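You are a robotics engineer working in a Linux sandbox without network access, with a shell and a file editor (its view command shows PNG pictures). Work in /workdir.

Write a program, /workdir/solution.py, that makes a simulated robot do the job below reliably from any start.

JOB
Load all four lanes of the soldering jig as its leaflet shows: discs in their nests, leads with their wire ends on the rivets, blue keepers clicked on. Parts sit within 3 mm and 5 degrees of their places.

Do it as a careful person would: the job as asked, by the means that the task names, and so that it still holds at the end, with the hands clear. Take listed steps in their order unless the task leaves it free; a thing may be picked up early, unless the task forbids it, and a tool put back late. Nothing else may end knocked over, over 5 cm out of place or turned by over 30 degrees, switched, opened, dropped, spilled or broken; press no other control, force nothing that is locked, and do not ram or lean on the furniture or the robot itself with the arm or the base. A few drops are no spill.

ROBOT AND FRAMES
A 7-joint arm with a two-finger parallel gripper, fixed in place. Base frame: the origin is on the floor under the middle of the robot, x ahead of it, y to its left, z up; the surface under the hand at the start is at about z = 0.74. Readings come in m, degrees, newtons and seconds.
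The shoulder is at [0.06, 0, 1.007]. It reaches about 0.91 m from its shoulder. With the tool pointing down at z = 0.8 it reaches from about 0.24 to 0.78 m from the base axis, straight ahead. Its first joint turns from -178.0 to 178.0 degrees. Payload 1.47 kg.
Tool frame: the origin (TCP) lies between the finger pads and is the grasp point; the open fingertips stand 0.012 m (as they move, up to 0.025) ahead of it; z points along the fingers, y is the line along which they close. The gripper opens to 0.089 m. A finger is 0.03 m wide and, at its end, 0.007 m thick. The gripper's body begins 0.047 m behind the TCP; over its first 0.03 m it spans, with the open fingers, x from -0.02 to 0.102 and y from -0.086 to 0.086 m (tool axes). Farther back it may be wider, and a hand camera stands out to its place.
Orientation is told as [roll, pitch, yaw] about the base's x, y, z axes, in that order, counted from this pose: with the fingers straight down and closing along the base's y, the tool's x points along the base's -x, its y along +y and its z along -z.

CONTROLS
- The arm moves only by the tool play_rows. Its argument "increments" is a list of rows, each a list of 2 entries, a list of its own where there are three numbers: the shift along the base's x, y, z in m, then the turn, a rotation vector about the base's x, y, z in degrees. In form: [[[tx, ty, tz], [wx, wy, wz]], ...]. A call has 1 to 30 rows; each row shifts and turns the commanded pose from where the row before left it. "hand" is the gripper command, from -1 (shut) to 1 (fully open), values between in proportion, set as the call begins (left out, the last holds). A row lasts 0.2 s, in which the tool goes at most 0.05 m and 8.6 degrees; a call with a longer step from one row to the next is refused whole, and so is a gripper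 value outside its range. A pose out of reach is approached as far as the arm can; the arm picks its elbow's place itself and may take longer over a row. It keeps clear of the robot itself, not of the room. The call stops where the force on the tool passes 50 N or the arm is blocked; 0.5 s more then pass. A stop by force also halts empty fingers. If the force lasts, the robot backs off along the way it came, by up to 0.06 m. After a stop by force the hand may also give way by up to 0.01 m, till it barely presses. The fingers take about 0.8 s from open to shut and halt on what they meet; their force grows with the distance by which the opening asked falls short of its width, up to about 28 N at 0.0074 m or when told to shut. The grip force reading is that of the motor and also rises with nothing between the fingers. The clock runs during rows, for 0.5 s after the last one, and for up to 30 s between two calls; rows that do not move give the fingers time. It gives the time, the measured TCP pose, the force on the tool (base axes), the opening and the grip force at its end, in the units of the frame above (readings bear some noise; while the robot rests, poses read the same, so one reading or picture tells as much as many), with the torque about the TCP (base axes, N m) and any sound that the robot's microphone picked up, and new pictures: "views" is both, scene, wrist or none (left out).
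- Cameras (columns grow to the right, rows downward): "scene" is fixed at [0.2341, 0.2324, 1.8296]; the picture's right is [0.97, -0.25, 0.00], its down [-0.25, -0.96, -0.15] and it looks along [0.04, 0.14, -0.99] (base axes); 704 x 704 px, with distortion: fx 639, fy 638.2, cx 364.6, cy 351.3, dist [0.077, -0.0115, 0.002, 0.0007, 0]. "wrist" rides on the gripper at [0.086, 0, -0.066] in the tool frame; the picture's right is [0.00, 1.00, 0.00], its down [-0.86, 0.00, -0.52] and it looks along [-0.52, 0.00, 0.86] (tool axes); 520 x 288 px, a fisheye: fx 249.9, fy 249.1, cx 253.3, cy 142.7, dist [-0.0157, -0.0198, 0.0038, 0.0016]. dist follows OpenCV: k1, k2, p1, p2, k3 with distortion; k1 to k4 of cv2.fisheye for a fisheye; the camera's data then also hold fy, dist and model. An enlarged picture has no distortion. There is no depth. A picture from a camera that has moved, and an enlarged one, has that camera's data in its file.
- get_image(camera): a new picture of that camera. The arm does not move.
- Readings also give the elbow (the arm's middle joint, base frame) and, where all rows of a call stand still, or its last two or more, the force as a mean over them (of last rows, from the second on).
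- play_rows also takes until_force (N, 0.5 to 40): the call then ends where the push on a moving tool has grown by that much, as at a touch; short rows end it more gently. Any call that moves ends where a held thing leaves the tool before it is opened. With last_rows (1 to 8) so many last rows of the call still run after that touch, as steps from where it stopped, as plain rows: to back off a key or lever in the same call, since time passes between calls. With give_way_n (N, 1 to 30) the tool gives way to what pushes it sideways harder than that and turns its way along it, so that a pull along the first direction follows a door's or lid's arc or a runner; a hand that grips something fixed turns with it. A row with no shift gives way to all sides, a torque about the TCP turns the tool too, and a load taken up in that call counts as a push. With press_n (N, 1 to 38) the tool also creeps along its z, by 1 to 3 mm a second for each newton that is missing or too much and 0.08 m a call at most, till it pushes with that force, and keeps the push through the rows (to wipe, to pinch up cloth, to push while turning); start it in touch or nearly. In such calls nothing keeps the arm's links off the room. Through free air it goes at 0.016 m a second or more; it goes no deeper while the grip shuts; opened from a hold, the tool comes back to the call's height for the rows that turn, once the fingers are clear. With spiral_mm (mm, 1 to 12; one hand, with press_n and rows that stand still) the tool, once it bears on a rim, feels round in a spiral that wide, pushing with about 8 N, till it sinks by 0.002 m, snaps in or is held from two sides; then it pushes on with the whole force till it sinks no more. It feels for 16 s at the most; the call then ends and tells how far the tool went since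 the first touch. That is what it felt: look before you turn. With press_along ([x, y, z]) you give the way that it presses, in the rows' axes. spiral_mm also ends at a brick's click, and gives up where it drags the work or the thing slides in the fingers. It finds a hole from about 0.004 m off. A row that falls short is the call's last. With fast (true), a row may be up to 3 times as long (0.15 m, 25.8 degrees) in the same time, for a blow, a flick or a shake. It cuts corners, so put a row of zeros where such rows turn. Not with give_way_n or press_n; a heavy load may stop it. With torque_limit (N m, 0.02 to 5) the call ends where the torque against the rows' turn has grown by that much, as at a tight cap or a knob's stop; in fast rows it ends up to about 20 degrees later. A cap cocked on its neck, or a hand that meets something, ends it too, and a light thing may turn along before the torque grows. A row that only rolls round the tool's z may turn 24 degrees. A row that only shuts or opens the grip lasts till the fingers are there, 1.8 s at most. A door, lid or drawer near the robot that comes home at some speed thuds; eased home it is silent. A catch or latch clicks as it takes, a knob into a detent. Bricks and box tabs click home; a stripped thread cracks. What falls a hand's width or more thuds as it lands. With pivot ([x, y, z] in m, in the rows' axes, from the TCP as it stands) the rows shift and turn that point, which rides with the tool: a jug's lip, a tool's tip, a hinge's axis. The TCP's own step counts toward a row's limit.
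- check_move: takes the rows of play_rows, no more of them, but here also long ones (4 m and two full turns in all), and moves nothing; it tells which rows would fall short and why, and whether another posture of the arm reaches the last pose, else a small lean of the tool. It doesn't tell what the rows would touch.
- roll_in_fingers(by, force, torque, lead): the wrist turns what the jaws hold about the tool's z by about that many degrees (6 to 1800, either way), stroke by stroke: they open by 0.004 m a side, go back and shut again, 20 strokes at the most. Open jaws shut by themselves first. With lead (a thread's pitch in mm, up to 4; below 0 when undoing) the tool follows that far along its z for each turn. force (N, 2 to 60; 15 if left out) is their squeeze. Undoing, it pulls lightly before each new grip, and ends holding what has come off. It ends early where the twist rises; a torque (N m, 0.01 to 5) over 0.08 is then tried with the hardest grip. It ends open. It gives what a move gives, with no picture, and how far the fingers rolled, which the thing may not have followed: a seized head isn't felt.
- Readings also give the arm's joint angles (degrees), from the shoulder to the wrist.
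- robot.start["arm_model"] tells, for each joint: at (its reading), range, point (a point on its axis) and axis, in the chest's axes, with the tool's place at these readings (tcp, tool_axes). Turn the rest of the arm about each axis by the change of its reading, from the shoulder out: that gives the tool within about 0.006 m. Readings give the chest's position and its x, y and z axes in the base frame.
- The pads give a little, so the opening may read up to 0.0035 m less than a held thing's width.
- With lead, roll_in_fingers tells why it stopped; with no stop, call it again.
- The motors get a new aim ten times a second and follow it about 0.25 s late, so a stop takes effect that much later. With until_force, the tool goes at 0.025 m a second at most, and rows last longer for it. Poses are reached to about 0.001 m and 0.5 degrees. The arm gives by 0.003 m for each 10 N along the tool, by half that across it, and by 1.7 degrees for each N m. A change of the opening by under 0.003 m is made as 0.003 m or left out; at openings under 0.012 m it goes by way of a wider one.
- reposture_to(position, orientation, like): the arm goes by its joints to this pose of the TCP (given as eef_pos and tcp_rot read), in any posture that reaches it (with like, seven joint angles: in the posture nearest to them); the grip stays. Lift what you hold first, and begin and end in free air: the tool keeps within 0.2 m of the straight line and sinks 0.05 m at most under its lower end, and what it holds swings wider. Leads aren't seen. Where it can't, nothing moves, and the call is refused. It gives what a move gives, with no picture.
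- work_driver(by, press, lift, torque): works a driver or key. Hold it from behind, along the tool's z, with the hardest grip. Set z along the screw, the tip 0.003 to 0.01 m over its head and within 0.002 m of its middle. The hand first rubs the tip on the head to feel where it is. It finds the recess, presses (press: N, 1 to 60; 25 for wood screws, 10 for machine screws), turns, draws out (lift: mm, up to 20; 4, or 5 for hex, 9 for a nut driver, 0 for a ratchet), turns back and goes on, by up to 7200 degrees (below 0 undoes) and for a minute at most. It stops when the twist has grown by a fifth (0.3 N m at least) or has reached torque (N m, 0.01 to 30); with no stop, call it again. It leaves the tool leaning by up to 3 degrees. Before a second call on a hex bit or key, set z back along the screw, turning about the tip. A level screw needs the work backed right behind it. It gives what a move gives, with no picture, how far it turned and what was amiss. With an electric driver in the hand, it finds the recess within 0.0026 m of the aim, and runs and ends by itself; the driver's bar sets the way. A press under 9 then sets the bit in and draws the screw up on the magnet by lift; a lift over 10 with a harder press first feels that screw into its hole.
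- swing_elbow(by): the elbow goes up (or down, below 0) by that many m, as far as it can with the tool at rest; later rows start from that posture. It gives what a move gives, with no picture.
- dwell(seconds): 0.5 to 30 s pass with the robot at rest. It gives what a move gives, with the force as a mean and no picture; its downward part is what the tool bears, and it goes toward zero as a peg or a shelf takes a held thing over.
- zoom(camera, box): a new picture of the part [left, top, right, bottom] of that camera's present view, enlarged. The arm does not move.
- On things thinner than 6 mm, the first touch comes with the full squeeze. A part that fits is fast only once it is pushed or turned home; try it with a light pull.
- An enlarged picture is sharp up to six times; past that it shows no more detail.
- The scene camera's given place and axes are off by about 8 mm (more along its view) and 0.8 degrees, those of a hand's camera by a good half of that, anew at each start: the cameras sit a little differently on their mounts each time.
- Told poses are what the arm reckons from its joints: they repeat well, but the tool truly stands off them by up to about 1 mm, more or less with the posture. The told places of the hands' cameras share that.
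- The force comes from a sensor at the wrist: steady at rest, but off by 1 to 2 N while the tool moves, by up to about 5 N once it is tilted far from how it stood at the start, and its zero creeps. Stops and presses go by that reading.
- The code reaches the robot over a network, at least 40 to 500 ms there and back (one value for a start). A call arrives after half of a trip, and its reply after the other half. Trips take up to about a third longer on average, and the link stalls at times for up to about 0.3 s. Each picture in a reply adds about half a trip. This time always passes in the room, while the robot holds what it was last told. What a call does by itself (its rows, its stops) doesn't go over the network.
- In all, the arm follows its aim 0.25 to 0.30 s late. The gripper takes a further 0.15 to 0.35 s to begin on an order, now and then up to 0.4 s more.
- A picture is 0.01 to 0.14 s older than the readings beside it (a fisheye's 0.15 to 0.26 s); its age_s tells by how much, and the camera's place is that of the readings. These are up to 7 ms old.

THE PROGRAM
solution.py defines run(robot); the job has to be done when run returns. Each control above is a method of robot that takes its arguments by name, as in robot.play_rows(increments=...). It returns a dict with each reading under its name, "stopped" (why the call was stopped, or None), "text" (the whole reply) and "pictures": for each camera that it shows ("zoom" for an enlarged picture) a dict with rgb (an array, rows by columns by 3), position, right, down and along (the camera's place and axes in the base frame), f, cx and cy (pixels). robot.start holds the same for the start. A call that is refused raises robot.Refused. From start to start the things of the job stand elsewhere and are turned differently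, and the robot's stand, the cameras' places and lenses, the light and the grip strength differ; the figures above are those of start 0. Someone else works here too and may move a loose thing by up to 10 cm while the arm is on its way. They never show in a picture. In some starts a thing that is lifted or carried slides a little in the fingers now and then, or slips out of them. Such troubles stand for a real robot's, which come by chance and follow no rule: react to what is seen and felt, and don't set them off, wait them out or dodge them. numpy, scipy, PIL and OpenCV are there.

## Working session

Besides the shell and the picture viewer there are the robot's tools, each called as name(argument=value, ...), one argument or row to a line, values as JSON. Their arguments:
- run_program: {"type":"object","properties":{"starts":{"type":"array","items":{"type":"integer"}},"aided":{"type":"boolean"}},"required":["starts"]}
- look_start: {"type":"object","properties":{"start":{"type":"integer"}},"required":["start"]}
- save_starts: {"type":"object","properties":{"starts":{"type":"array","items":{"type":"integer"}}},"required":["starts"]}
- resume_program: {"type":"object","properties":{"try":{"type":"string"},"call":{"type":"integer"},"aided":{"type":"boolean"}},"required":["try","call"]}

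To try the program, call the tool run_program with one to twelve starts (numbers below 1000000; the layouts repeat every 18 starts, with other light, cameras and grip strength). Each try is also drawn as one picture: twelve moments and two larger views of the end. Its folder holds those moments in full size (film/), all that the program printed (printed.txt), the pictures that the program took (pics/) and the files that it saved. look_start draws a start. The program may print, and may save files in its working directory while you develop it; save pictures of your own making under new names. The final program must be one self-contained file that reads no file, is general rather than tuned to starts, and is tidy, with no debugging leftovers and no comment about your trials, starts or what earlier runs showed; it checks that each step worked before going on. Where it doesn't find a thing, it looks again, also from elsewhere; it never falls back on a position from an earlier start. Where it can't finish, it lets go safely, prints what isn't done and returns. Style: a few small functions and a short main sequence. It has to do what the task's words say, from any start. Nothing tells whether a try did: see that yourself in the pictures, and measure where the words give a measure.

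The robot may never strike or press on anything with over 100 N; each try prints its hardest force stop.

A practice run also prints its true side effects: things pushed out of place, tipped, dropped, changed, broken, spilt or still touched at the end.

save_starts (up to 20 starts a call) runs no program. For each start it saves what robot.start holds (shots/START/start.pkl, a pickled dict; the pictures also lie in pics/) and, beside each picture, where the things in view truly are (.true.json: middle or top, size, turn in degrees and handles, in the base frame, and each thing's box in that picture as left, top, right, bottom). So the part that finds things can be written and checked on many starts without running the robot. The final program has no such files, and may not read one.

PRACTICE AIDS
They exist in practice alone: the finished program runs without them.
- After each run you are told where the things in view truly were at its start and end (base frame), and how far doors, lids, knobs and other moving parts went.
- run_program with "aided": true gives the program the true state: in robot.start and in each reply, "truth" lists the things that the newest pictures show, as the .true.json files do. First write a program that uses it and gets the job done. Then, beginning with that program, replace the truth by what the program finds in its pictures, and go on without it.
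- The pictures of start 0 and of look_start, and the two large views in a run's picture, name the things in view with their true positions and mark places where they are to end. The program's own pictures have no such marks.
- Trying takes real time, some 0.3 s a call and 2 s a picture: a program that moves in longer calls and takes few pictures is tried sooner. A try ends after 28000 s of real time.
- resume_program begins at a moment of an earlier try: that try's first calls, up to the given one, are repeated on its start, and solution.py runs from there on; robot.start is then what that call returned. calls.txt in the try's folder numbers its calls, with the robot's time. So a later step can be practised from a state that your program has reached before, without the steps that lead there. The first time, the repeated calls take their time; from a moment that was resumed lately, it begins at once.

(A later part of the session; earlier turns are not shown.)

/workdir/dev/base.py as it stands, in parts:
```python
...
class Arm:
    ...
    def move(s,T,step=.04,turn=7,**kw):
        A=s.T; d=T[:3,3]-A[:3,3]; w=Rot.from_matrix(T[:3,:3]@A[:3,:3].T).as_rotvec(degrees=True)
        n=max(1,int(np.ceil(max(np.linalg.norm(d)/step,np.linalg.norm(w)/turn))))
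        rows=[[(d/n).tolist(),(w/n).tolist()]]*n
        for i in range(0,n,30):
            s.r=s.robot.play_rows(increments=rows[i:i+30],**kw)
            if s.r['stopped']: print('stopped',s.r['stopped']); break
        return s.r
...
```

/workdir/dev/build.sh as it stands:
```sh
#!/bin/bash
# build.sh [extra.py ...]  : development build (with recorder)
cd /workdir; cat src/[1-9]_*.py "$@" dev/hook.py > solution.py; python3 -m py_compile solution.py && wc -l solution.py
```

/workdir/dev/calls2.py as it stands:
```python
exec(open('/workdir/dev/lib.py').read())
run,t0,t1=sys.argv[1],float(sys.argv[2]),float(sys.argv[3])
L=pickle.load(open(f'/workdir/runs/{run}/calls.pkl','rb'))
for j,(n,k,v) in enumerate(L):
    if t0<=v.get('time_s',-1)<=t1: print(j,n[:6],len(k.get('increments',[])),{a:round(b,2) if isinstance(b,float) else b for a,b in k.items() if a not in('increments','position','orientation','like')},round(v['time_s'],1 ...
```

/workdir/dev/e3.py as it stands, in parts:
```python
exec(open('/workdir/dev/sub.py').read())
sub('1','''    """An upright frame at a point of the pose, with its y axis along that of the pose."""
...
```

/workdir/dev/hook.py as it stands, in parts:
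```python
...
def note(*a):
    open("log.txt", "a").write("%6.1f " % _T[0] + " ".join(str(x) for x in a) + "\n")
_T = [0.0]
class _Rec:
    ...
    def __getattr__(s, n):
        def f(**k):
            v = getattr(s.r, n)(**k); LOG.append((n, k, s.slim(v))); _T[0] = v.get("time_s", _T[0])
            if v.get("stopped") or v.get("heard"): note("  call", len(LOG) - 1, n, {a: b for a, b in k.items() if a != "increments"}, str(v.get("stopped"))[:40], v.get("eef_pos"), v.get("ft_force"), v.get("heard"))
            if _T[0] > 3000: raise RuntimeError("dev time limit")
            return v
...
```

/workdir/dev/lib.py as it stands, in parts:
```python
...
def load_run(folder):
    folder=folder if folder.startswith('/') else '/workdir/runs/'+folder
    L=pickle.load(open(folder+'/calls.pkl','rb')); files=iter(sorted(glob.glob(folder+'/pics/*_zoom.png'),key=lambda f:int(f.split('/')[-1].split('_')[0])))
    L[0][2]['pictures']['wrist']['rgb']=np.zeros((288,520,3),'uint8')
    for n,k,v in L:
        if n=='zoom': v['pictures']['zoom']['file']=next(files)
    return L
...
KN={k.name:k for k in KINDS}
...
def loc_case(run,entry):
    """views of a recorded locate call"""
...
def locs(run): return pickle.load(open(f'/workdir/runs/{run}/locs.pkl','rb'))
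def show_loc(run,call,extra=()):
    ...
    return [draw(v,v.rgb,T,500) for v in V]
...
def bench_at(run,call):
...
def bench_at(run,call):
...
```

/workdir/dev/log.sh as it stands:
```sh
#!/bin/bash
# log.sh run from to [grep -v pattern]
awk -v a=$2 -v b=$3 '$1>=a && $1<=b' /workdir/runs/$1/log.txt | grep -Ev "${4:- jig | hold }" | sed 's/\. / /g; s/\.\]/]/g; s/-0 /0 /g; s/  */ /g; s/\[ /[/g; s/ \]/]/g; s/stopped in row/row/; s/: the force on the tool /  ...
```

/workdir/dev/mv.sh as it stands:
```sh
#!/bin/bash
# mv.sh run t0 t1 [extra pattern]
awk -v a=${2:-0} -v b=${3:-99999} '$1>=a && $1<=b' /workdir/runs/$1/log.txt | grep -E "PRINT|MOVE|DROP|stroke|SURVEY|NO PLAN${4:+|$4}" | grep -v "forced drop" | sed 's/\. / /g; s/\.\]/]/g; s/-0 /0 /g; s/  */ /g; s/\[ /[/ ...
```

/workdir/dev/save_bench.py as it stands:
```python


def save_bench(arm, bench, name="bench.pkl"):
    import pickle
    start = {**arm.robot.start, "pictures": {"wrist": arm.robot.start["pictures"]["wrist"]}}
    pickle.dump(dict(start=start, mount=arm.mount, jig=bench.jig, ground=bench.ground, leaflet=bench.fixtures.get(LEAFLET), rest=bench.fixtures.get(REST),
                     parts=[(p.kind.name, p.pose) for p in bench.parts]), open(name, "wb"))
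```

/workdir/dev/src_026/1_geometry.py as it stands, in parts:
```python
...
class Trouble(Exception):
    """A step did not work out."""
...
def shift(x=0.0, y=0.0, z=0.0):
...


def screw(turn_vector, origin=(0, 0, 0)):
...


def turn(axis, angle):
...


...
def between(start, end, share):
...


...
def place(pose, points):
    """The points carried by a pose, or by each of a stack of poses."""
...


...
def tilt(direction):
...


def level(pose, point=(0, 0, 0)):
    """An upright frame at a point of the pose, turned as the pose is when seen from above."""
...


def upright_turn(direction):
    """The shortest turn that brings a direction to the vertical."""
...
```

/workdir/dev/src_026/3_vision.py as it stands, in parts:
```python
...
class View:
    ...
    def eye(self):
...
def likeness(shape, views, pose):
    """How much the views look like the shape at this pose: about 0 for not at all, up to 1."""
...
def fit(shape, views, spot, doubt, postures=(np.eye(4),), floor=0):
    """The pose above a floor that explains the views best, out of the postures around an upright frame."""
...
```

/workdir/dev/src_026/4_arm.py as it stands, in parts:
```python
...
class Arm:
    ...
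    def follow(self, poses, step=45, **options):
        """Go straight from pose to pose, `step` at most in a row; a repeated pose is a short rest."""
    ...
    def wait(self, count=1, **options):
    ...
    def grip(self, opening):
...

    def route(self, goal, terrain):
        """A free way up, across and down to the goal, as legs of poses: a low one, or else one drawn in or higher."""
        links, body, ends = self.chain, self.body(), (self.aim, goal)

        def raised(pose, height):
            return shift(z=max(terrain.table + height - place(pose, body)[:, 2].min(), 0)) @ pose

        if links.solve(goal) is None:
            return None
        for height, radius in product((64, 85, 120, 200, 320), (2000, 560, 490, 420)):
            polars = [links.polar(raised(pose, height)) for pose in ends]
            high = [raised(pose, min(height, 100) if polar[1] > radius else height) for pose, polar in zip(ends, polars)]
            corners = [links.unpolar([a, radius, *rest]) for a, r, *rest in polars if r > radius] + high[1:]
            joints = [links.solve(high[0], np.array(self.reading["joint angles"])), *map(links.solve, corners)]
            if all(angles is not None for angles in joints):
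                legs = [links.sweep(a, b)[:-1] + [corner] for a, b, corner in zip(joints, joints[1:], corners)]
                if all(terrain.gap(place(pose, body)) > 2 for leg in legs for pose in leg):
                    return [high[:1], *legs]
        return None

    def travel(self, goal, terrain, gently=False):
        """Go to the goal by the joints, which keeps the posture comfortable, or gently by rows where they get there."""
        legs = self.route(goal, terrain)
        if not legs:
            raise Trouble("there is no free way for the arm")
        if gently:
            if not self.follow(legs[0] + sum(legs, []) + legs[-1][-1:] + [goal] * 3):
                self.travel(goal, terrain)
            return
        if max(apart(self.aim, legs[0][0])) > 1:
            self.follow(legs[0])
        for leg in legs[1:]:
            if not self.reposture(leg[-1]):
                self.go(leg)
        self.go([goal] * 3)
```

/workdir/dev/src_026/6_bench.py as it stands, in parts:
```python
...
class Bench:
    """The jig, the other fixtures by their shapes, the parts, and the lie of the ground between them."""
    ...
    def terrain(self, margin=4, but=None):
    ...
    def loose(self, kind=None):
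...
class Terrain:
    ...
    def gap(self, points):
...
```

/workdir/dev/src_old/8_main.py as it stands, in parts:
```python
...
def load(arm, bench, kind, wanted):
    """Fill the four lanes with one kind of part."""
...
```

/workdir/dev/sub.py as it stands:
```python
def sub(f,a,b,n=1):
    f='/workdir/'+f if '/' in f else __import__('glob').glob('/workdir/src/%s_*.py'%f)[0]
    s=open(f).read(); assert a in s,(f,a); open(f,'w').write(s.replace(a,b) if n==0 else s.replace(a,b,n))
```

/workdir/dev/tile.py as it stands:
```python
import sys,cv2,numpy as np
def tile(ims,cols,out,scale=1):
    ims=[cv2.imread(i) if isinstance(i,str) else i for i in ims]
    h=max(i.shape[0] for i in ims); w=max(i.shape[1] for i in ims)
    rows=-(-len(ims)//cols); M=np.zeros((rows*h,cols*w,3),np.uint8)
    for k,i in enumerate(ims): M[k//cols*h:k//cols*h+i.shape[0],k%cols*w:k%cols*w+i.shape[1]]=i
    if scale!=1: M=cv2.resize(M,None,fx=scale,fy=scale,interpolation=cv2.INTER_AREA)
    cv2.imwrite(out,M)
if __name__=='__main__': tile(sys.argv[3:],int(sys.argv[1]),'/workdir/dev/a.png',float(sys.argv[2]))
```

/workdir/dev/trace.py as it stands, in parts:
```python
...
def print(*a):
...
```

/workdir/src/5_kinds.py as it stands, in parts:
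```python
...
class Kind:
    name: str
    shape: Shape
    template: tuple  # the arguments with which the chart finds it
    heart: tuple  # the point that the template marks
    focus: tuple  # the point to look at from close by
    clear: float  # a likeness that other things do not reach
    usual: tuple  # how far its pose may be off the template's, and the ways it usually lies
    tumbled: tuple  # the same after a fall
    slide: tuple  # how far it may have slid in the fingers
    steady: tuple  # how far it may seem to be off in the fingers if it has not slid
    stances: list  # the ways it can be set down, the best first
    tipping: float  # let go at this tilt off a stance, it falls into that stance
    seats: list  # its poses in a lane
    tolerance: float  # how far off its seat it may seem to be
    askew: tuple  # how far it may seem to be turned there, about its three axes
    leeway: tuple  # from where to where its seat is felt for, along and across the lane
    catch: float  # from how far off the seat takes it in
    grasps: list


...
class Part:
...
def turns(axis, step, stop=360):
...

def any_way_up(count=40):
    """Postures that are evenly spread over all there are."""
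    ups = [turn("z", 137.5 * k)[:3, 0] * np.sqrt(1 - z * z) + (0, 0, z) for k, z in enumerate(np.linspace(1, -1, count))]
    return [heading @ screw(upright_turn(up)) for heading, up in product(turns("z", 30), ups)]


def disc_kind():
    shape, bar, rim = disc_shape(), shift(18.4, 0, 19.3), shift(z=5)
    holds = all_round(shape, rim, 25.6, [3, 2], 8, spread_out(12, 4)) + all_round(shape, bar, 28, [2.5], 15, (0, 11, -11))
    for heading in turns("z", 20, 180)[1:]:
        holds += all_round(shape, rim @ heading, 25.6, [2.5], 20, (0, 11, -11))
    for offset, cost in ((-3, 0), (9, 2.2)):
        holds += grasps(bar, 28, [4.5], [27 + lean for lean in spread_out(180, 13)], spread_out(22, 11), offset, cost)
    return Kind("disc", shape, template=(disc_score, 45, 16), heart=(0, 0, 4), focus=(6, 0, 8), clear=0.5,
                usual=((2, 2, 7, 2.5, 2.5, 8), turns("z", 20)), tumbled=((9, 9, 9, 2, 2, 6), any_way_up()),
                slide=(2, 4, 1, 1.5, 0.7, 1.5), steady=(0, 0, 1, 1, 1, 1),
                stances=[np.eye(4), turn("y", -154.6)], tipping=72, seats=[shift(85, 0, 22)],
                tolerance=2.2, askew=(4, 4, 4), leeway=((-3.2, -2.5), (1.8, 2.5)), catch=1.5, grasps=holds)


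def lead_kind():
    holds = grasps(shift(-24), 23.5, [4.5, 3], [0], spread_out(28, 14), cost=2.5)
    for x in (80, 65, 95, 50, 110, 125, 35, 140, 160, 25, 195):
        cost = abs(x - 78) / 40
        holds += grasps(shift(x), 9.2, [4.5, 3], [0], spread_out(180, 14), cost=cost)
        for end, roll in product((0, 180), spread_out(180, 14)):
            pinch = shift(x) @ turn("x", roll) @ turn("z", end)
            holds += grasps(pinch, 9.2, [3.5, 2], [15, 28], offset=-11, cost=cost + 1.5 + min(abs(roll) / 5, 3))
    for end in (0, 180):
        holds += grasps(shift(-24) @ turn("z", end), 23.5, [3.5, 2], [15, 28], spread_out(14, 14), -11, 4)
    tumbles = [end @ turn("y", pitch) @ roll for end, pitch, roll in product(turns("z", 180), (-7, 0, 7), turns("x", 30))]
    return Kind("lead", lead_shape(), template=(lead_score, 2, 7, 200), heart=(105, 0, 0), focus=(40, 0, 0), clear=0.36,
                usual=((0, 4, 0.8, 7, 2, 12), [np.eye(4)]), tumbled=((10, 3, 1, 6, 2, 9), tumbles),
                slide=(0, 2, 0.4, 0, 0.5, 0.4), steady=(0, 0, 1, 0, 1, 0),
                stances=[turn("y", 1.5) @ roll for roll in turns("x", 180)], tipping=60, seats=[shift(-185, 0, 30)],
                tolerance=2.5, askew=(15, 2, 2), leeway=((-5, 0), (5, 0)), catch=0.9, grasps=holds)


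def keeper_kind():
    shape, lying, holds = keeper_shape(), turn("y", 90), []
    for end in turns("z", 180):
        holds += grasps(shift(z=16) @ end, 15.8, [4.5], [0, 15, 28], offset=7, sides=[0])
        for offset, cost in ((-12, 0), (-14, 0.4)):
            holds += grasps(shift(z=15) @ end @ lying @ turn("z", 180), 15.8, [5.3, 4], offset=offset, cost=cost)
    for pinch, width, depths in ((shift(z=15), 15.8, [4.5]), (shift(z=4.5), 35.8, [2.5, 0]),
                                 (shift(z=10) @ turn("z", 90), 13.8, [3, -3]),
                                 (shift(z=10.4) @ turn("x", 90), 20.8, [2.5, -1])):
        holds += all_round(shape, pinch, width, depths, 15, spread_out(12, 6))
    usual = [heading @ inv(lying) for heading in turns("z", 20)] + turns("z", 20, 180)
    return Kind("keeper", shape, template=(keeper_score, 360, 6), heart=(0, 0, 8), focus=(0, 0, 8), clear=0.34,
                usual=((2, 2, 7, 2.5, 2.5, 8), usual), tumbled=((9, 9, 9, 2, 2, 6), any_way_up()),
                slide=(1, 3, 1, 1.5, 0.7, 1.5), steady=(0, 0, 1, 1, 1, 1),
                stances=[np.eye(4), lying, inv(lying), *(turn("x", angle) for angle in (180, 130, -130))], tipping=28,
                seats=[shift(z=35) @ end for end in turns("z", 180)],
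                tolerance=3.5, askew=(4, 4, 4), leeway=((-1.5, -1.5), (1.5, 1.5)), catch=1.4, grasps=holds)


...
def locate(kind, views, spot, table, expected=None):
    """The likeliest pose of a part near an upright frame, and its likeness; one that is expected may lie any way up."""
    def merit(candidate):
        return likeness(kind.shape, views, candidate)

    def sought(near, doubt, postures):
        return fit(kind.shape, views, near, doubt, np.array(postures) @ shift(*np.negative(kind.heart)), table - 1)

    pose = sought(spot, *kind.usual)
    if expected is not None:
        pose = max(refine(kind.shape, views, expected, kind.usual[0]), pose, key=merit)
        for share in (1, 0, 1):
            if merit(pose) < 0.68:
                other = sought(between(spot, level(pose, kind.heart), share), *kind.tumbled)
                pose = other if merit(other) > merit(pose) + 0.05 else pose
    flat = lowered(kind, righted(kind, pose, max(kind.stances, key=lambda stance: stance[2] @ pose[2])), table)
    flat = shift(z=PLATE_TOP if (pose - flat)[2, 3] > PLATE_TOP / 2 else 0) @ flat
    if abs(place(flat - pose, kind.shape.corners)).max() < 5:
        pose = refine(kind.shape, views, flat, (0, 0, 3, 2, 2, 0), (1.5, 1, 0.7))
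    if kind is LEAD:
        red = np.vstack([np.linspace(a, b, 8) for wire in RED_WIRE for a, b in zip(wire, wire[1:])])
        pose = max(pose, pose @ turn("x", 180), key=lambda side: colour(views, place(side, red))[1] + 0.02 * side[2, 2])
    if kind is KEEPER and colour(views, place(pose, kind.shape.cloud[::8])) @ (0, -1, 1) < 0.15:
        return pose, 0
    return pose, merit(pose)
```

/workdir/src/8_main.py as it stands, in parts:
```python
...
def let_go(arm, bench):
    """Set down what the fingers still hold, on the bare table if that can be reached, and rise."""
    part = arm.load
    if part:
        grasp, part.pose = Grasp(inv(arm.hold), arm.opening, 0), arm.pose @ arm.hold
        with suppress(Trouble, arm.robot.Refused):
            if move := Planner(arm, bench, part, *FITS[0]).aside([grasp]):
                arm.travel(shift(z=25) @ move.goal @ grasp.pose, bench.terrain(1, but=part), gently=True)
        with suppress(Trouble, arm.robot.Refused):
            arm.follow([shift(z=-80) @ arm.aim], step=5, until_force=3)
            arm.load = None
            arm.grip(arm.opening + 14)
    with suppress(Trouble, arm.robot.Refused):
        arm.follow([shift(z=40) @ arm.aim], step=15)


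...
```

```bash
cd /workdir && cat > /tmp/e.py <<'EOF'
exec(open('/workdir/dev/sub.py').read())
sub('4', '''    def route(self, goal, terrain):
        """A free way up, across and down to the goal, as legs of poses: a low one, or else one drawn in or higher."""
        links, body, ends = self.chain, self.body(), (self.aim, goal)

        def raised(pose, height):
            return shift(z=max(terrain.table + height - place(pose, body)[:, 2].min(), 0)) @ pose
''', '''    def route(self, goal, terrain, gently=False):
        """A free way up, across and down to the goal, as legs of poses: a low one, or else one drawn in or higher."""
        links, body, ends = self.chain, self.body(), (self.aim, goal)

        def altitude(pose):
            return place(pose, body)[:, 2].min() - terrain.table

        def raised(pose, height):
            return shift(z=max(height - altitude(pose), 0)) @ pose
''')
sub('4', '''                if all(terrain.gap(place(pose, body)) > 2 for leg in legs for pose in leg):
''', '''                legs = [[raised(pose, 64) for pose in leg] for leg in legs] if gently else legs
                if all(altitude(pose) > 54 and terrain.gap(place(pose, body)) > 2 for leg in legs for pose in leg):
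''')
sub('4', 'legs = self.route(goal, terrain)\n', 'legs = self.route(goal, terrain, gently)\n')
sub('4', '(64, 85, 120, 200, 320)', '(64, 85, 115, 150, 210, 320)')
EOF
python3 /tmp/e.py; cat dev/p1.py | cut -c1-200
```

```text
exec(open('/workdir/dev/lib.py').read())
def desc(m,a,b):
    t=m.part.pose@m.grasp.pose; g=m.goal@m.grasp.pose
    return '%s%d c%.1f o%d lane %s pick %s put %s at %s tilt %d'%(m.part.kind.name,b.parts.index(m.part),m.grasp.cost,m.opening-m.grasp.width,m.lane,a.chain.polar(t).round().astype(int)[[1,3,4,5]],a.c
def dry(a,b,verbose=True):
    seq=''
    for kind in (DISC,LEAD,KEEPER):
        for i in range(10):
            if not b.empty_lanes(kind) or not b.loose(kind): break
            t=time.time()
            m=plan(a,b,kind,b.loose())
            if not m: print('   FAIL',kind.name); break
            if verbose or (m.grasp.cost>1 ) or (m.lane is None and kind is not KEEPER) or time.time()-t>5: print('   %.1fs'%(time.time()-t),desc(m,a,b))
            m.part.pose,m.part.lane=m.settled,m.lane; m.part.tries+=1
            seq+=m.part.kind.name[0].upper() if m.lane else m.part.kind.name[0]
    print('  ',seq)
if __name__=='__main__':
  for n in map(int,sys.argv[2:]):
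    print(n); dry(*bench_of(n),sys.argv[1]=='v')
```

```bash
cd /workdir && export OMP_NUM_THREADS=1 OPENBLAS_NUM_THREADS=1 && python3 dev/calls2.py 027_start4 993 1015 | cut -c1-130; dev/mv.sh 027_start4 536 1100 | cut -c1-90; cat > dev/t17.py <<'EOF'
exec(open('/workdir/dev/lib.py').read())
from collections import Counter
from multiprocessing import Pool
def one(folder):
    run=folder.split('/')[-1]; L=pickle.load(open(folder+'/calls.pkl','rb')); prev=L[0][2]; out=[]
    a,b=bench_at(run,int(sorted(glob.glob(folder+'/bench_*.pkl'))[0][-7:-4])); b.parts=[]; T=b.terrain()
    for i,(n,k,v) in enumerate(L[1:],1):
        if n=='reposture_to' and i>24:
            a.reading=v; goal=a.pose; a.reading=prev; a.aim=a.pose
            legs=a.route(goal,T)
            out.append('none %s %d'%(run,i) if not legs else '%d+%d'%(len(legs)-1,round((legs[0][0][2,3]-a.aim[2,3])/20)*20))
        if 'joint angles' in v: prev=v
    return out
with Pool(2) as P: print(Counter(sum(P.map(one,sorted(glob.glob('/workdir/runs/026_start*'))),[])))
EOF
python3 dev/t17.py
```

```text
538 play_r 5 {'until_force': 12} 993.1 [567.4, 167.1, 797.8] 36.0 [1.3, 0.0, 0.8] None 
539 play_r 22 {} 997.2 [633.6, 182.9, 822.6] 9.6 [1.5, 0.4, -0.2] stopped in row 17: the held thing left the tool; the commanded p
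540 play_r 13 {} 1000.8 [608.8, 187.8, 795.2] 0.0 [1.3, 0.9, -0.2] None 
541 play_r 17 {'until_force': 3} 1003.0 [609.1, 188.3, 768.3] 0.0 [1.0, 1.1, 0.5] stopped in row 8: the force on the tool changed 
542 play_r 1 {'hand': -0.69} 1004.2 [609.9, 188.7, 769.6] 13.6 [1.2, 2.4, 2.1] None 
543 play_r 3 {} 1005.6 [609.0, 187.9, 807.6] 14.0 [1.3, 0.8, -0.2] None 
544 play_r 1 {'hand': 1.0} 1007.5 [609.3, 188.0, 807.8] 88.8 [1.2, 0.7, -0.4] None 
545 play_r 1 {} 1008.4 [609.0, 187.6, 827.0] 88.8 [1.1, 0.6, 0.0] None 
546 repost 0 {} 1011.1 [418.6, 175.9, 1156.3] 88.8 [1.4, 0.8, 0.1] None 
547 play_r 3 {} 1012.5 [419.0, 176.8, 1155.9] 88.8 [0.9, 0.8, 0.3] None 
550 repost 0 {} 1015.0 [348.7, -83.8, 1156.8] 88.8 [1.3, 0.8, 0.1] None 
 536.8 FORCED DROP [-94 30 100]
 546.8 SURVEY #349 LLLLkkkDDDDk
 562.8 MOVE keeper c0.0 o14 lane None t90>0 from [64 -192 6] to [47 -181]
 607.0 MOVE keeper c0.0 o14 lane 78 t0>0 from [40 -179 0] to [0 78]
 677.1 MOVE keeper c0.0 o14 lane None t90>0 from [-137 -188 6] to [9 -267]
 719.6 MOVE keeper c0.0 o14 lane 26 t0>0 from [2 -263 0] to [0 25]
 791.4 MOVE keeper c0.0 o14 lane None t90>0 from [-192 -213 6] to [9 -267]
 826.6 MOVE keeper c0.0 o14 lane -26 t0>0 from [2 -264 0] to [0 -25]
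 874.4 DRAG w15 l0 d5/12 MOVE keeper c-11.8 o7 lane None t0>0 from [-92 56 10] to [-92 51]
 916.1 MOVE keeper c4.8 o14 lane None t130>179 from [-94 48 29] to [47 170]
 969.2 MOVE keeper c3.0 o14 lane None t179>89 from [47 170 20] to [115 193]
 977.3 MOVE keeper c3.0 o14 lane None t179>90 from [41 167 20] to [115 193]
 997.2 !! the arm was stopped (stopped in row 17: the held thing left the tool; the comman
1016.3 SURVEY #553 LLLLKKKDDDDk
1016.3 MOVE keeper c0.0 o14 lane None t90>0 from [114 237 6] to [104 189]
1029.9 MOVE keeper c0.0 o14 lane None t89>0 from [113 237 6] to [104 189]
1053.4 MOVE keeper c0.0 o14 lane -78 t0>0 from [104 189 0] to [0 -78]
1061.5 MOVE keeper c0.0 o8 lane -78 t0>0 from [97 186 0] to [0 -78]
1081.8 !! the keeper slipped out of the fingers.
1091.7 SURVEY #594 LLLLKKKDDDDk
1091.7 MOVE keeper c0.0 o14 lane -78 t0>0 from [59 133 0] to [0 -78]
Counter({'1+0': 1220, '1+60': 34, '1+20': 15, '1+40': 4, '2+0': 3, '3+0': 3, '3+20': 1})
```

```bash
cd /workdir && export OMP_NUM_THREADS=1 OPENBLAS_NUM_THREADS=1 && cat > /tmp/e.py <<'EOF'
exec(open('/workdir/dev/sub.py').read())
sub('8', '''    part = arm.load
    if part:
''', '''    with suppress(Trouble, arm.robot.Refused):
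        arm.wait(3)
    if part := arm.load:
''')
EOF
python3 /tmp/e.py; dev/log.sh 027_start3 1620 1690 " jig |stock" | cut -c1-110; dev/log.sh 027_start4 860 916 " jig |stock"| cut -c1-110; python3 dev/calls2.py 027_start3 1665 1682 | cut -c1-120;  cat > dev/t18.py <<'EOF'
exec(open('/workdir/dev/lib.py').read())
ims=[]
for run,t0,t1 in (('027_start3',1620,1700),('027_start4',860,916)):
    L=load_run(run)
    for e in locs(run):
        t=next(L[i][2]['time_s'] for i in range(e['call'],0,-1) if 'time_s' in L[i][2])
        if t0<t<t1 and e['exp']: ims+=show_loc(run,e['call'])[:2]
tile(ims,4,'/workdir/dev/a.png',0.5)
EOF
python3 dev/t18.py
```

```text
1626.5 examine #899 keeper [-0.4 0.9 0] [0 0 -0.6] tilt 0 like 0.48
1643.3 examine #905 keeper [-0.2 -0.1 0] [0 0 2.6] tilt 0 like 0.58
1643.3 DRAG w14 l0 d7/18 MOVE keeper c-27.0 o7 lane None t0>0 pick [392 0 0 -57] put [391 0 0 -77] from [-48 -
1677.1 slide w 13.9 of 14.8
1681.2 MOVE keeper c5.1 o14 lane None t0>0 pick [393 29 7 103] put [536 0 -30 0] from [-48 -53 10] to [50 -183
 864.4 examine #494 keeper [0.1 0.3 1.2] [1.2 -0.4 -180] tilt 0 like 0.70
 864.4 seat [0.3 -0.4 1.2] [0.3 0.8 0.2]
 871.0 call 498  {uf4} row 4 F [0.5237, -0.0204, 0.8221] [1.0, 0.0, 1.5]
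 871.0 touch 2.0 [1.0, 0.0, 1.5]
 873.3 call 499  {'press_n': 32} None [0.5239, -0.0203, 0.8206] [-11.4, 0.3, 30.4] snap
 873.3 press 0.5 [-11.4, 0.3, 30.4]
 874.4 DRAG w15 l0 d5/12 MOVE keeper c-11.8 o7 lane None t0>0 pick [374 0 0 71] put [374 0 0 84] from [-92 56 
 886.7 examine #506 keeper [0.1 -2.7 4.3] [10.8 -0.9 0.7] tilt 10 like 0.49
906 play_r 1 {'hand': -0.51} 1670.5 [370.2, -137.7, 890.0] 22.1 [-1.6, 0.3, 0.9] None 
907 repost 0 {} 1672.7 [421.9, -150.3, 829.5] 22.1 [-1.8, 0.4, 0.2] None 
908 play_r 3 {} 1673.9 [422.0, -150.2, 800.2] 22.1 [-1.8, -0.1, 0.5] None 
909 play_r 5 {'until_force': 4} 1675.6 [422.3, -150.4, 778.4] 22.1 [-1.4, -0.1, 0.6] None 
910 play_r 1 {'hand': -1.0} 1677.1 [422.1, -150.3, 778.3] 13.9 [-1.5, 0.0, 0.7] None 
911 play_r 3 {'until_force': 6} 1678.3 [424.0, -142.8, 779.9] 13.9 [-1.6, 0.0, 0.3] None 
912 play_r 1 {'hand': -0.51} 1679.6 [424.0, -142.7, 779.9] 21.8 [-1.8, -0.3, 0.5] None 
913 play_r 5 {} 1681.2 [424.0, -142.9, 814.6] 21.8 [-1.8, -0.2, 0.4] None 
027_start3 899 keeper exp [np.float32(0.47)] found 0.48
027_start3 905 keeper exp [np.float32(0.58)] found 0.58
027_start3 921 keeper exp [np.float32(0.36)] found 0.78
027_start4 494 keeper exp [np.float32(0.66)] found 0.7
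027_start4 506 keeper exp [np.float32(0.45)] found 0.49
```

View /workdir/dev/a.png

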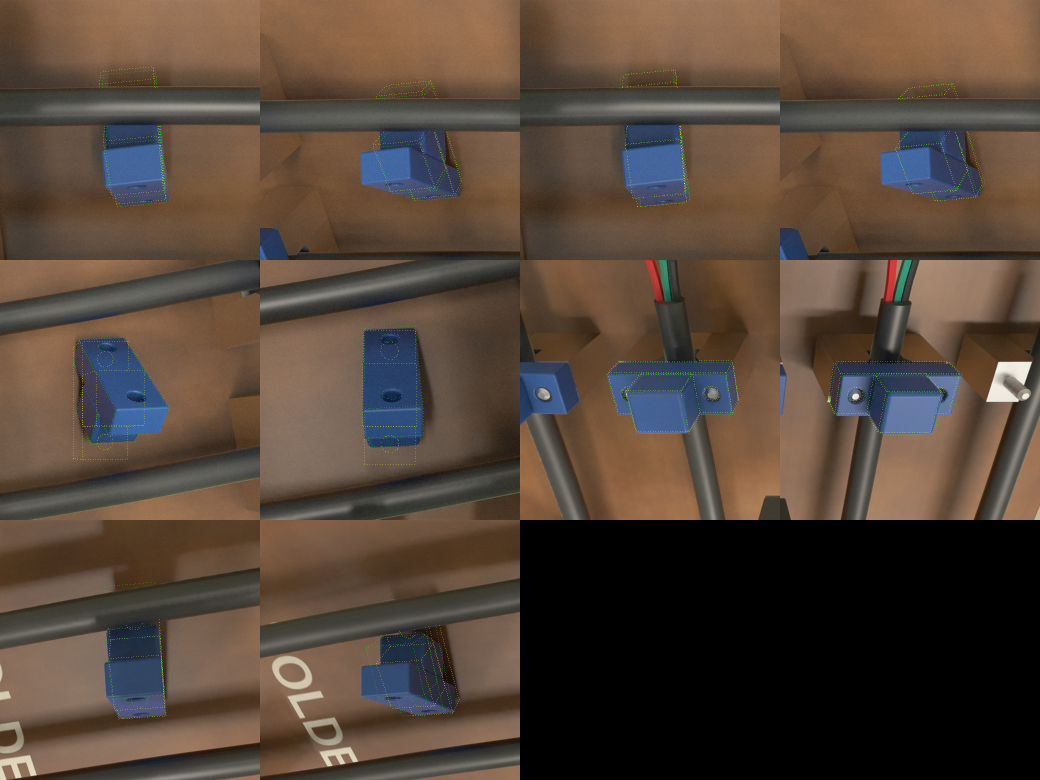

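```bash
cd /workdir && export OMP_NUM_THREADS=1 OPENBLAS_NUM_THREADS=1 && cat > dev/t19.py <<'EOF'
exec(open('/workdir/dev/lib.py').read())
from multiprocessing import Pool
def one(job):
    run,e=job; k=KN[e['kind']]; V=loc_case(run,e); H=shift(*np.negative(k.heart)); out=[]
    def s(doubt,post): 
        t=time.time(); p=fit(k.shape,V,level(e['pose'],k.heart),doubt,np.array(post)@H,e['table']-1); return likeness(k.shape,V,p),tilt(p[:3,2]),time.time()-t
    rest=[h@st for h in turns('z',20) for st in k.stances]
    R=[[s(*a) for _ in range(2)] for a in (k.tumbled,((9,9,9,4,4,6),k.tumbled[1]),((2,2,7,5,5,8),rest))]
    best=max(x[0] for r in R for x in r)
    return '%s %d %s t%d %.2f | '%(run[9:],e['call'],k.name[0],tilt(e['pose'][:3,2]),e['merit'])+' | '.join(' '.join('%.2f/%d'%x[:2] for x in r) for r in R)+' %.1f %.1f'%(R[0][0][2],R[2][0][2]) if best>e['merit']+.07 else ''
J=[(r.split('/')[-1],e) for r in sorted(glob.glob('/workdir/runs/027_start*')) for e in locs(r.split('/')[-1]) if e['exp'] and e['kind']!='lead' and e['merit']<.62]
print(len(J))
with Pool(2) as P: print('\n'.join(filter(None,P.map(one,J))))
EOF
time python3 dev/t19.py
```

```text
61
11 651 k t58 0.00 | 0.24/30 0.40/165 | 0.16/30 0.27/45 | 0.28/93 0.54/1 2.9 0.8
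3 899 k t0 0.48 | 0.48/3 0.50/3 | 0.47/3 0.51/3 | 0.49/3 0.83/129 3.0 0.8
3 905 k t0 0.58 | 0.62/16 0.58/10 | 0.61/16 0.62/16 | 0.56/3 0.86/129 6.5 1.6
4 506 k t10 0.49 | 0.51/25 0.61/8 | 0.54/2 0.72/130 | 0.73/130 0.74/130 3.0 0.8
8 536 k t90 0.46 | 0.50/75 0.61/75 | 0.53/77 0.59/75 | 0.55/91 0.53/91 2.7 0.8
8 562 k t7 0.38 | 0.33/2 0.27/32 | 0.70/90 0.70/90 | 0.70/90 0.70/90 2.9 0.9
real	7m11.358s
user	14m11.474s
sys	0m0.515s
```

```bash
cd /workdir && export OMP_NUM_THREADS=1 OPENBLAS_NUM_THREADS=1 && cat > /tmp/e.py <<'EOF'
exec(open('/workdir/dev/sub.py').read())
sub('5', '''    tumbled: tuple  # the same after a fall
''', '''    tumbled: list  # more such pairs, for after a fall
''')
sub('5', '''def any_way_up(count=40):
    """Postures that are evenly spread over all there are."""
    ups = [turn("z", 137.5 * k)[:3, 0] * np.sqrt(1 - z * z) + (0, 0, z) for k, z in enumerate(np.linspace(1, -1, count))]
    return [heading @ screw(upright_turn(up)) for heading, up in product(turns("z", 30), ups)]
''', '''def any_way_up(stances):
    """Searches for a small part that has fallen: a wide one in its stances, and one in all the postures there are."""
    ups = [turn("z", 137.5 * k)[:3, 0] * np.sqrt(1 - z * z) + (0, 0, z) for k, z in enumerate(np.linspace(1, -1, 40))]
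    return [((2, 2, 7, 5, 5, 8), [heading @ stance for heading, stance in product(turns("z", 20), stances)]),
            ((9, 9, 9, 2, 2, 6), [heading @ screw(upright_turn(up)) for heading, up in product(turns("z", 30), ups)])]
''')
sub('5', '''    return Kind("disc", shape,''', '''    stances = [np.eye(4), turn("y", -154.6)]
    return Kind("disc", shape,''')
sub('5', '''turns("z", 20)), tumbled=((9, 9, 9, 2, 2, 6), any_way_up()),''', '''turns("z", 20)), tumbled=any_way_up(stances),''')
sub('5', '''stances=[np.eye(4), turn("y", -154.6)], tipping=72''', '''stances=stances, tipping=72''')
sub('5', '''tumbled=((10, 3, 1, 6, 2, 9), tumbles),''', '''tumbled=[((10, 3, 1, 6, 2, 9), tumbles)],''')
sub('5', '''    return Kind("keeper", shape,''', '''    stances = [np.eye(4), lying, inv(lying), *(turn("x", angle) for angle in (180, 130, -130))]
    return Kind("keeper", shape,''')
sub('5', '''usual), tumbled=((9, 9, 9, 2, 2, 6), any_way_up()),''', '''usual), tumbled=any_way_up(stances),''')
sub('5', '''                stances=[np.eye(4), lying, inv(lying), *(turn("x", angle) for angle in (180, 130, -130))], tipping=28,
                seats=''', '''                stances=stances, tipping=28, seats=''')
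sub('5', '''        for share in (1, 0, 1):
            if merit(pose) < 0.68:
                other = sought(between(spot, level(pose, kind.heart), share), *kind.tumbled)
''', '''        for share, tumbled in product((1, 0, 1), kind.tumbled):
            if merit(pose) < 0.68:
                other = sought(between(spot, level(pose, kind.heart), share), *tumbled)
''')
EOF
python3 /tmp/e.py; cat > dev/t20.py <<'EOF'
exec(open('/workdir/dev/lib.py').read())
from multiprocessing import Pool
def one(job):
    run,e=job; k=KN[e['kind']]; V=loc_case(run,e)
    p,m=locate(k,V,e['spot'],e['table'],*e['exp'])
    d=norm(place(p-e['pose'],k.heart)); a=np.degrees(np.arccos(np.clip(p[:3,2]@e['pose'][:3,2],-1,1)))
    return '%s %d %s t%d %.2f -> t%d %.2f d%.1f a%d'%(run[9:],e['call'],k.name[0],tilt(e['pose'][:3,2]),e['merit'],tilt(p[:3,2]),m,d,a) if d>2 or a>5 else ''
J=[(r.split('/')[-1],e) for r in sorted(glob.glob('/workdir/runs/02[67]_start*')) for e in locs(r.split('/')[-1]) if e['exp'] and e['kind']!='lead' and e['merit']<(.56 if '027' in r else .62)]
print(len(J))
with Pool(2) as P: print('\n'.join(filter(None,P.map(one,J))))
EOF
time timeout 570 python3 dev/t20.py
```

```text
53
11 651 k t58 0.00 -> t0 0.53 d25.3 a58
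15 30 d t3 0.36 -> t6 0.34 d0.3 a10
15 36 d t160 0.39 -> t154 0.28 d7.0 a6
3 526 k t5 0.00 -> t89 0.00 d12.8 a88
4 506 k t10 0.49 -> t130 0.74 d6.5 a119
8 562 k t7 0.38 -> t90 0.71 d9.0 a90
real	6m27.591s
user	12m10.361s
sys	0m0.406s
```

```bash
cd /workdir && cat > dev/drops3.py <<'EOF'


# ---- development: let discs and leads fall on the jig; stop before the keepers
_DROPS = dict(left=dict(disc=3, lead=1), rng=None, last=-99)
_put = put
def put(arm, bench, move):
    D = _DROPS; name = move.part.kind.name
    D["rng"] = R = D["rng"] or np.random.default_rng(int(abs(arm.mount[0, 3]) * 1e4))
    calm = all(abs((inv(bench.jig) @ p.pose)[1, 3]) > 112 for p in bench.loose(move.part.kind) if p is not move.part)
    if D["left"].get(name) and move.lane and calm and _T[0] > D["last"] + 90 and (name == "disc" or R.random() < 0.4):
        D["left"][name] -= 1; D["last"] = _T[0]
        spot = (R.uniform(10, 95), R.uniform(-85, 85), 64) if name == "disc" else (R.uniform(-190, -150), R.uniform(-85, 85), 74)
        goal = shift(*(place(bench.jig, spot) - move.goal[:3, 3])) @ move.goal @ inv(arm.hold)
        goal = goal if name == "disc" else goal @ turn("z", R.normal() * 15)
        arm.travel(goal, bench.terrain(1, but=move.part), gently=True); arm.load = None
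        arm.follow([shift(*R.normal(size=2) * 8) @ arm.aim], step=4, hand=0.2)
        arm.grip(0); note("FORCED DROP", name, (inv(bench.jig) @ arm.pose)[:3, 3].astype(int))
        raise Trouble("fd")
    _put(arm, bench, move)
_next = Bench.next_kind
Bench.next_kind = lambda s: None if _next(s) is KEEPER else _next(s)
EOF
sed -i 's/_T\[0\] > 3000/_T[0] > 2200/' dev/hook.py; dev/build.sh dev/save_bench.py dev/trace.py dev/drops3.py
```

```text
1739 solution.py
```

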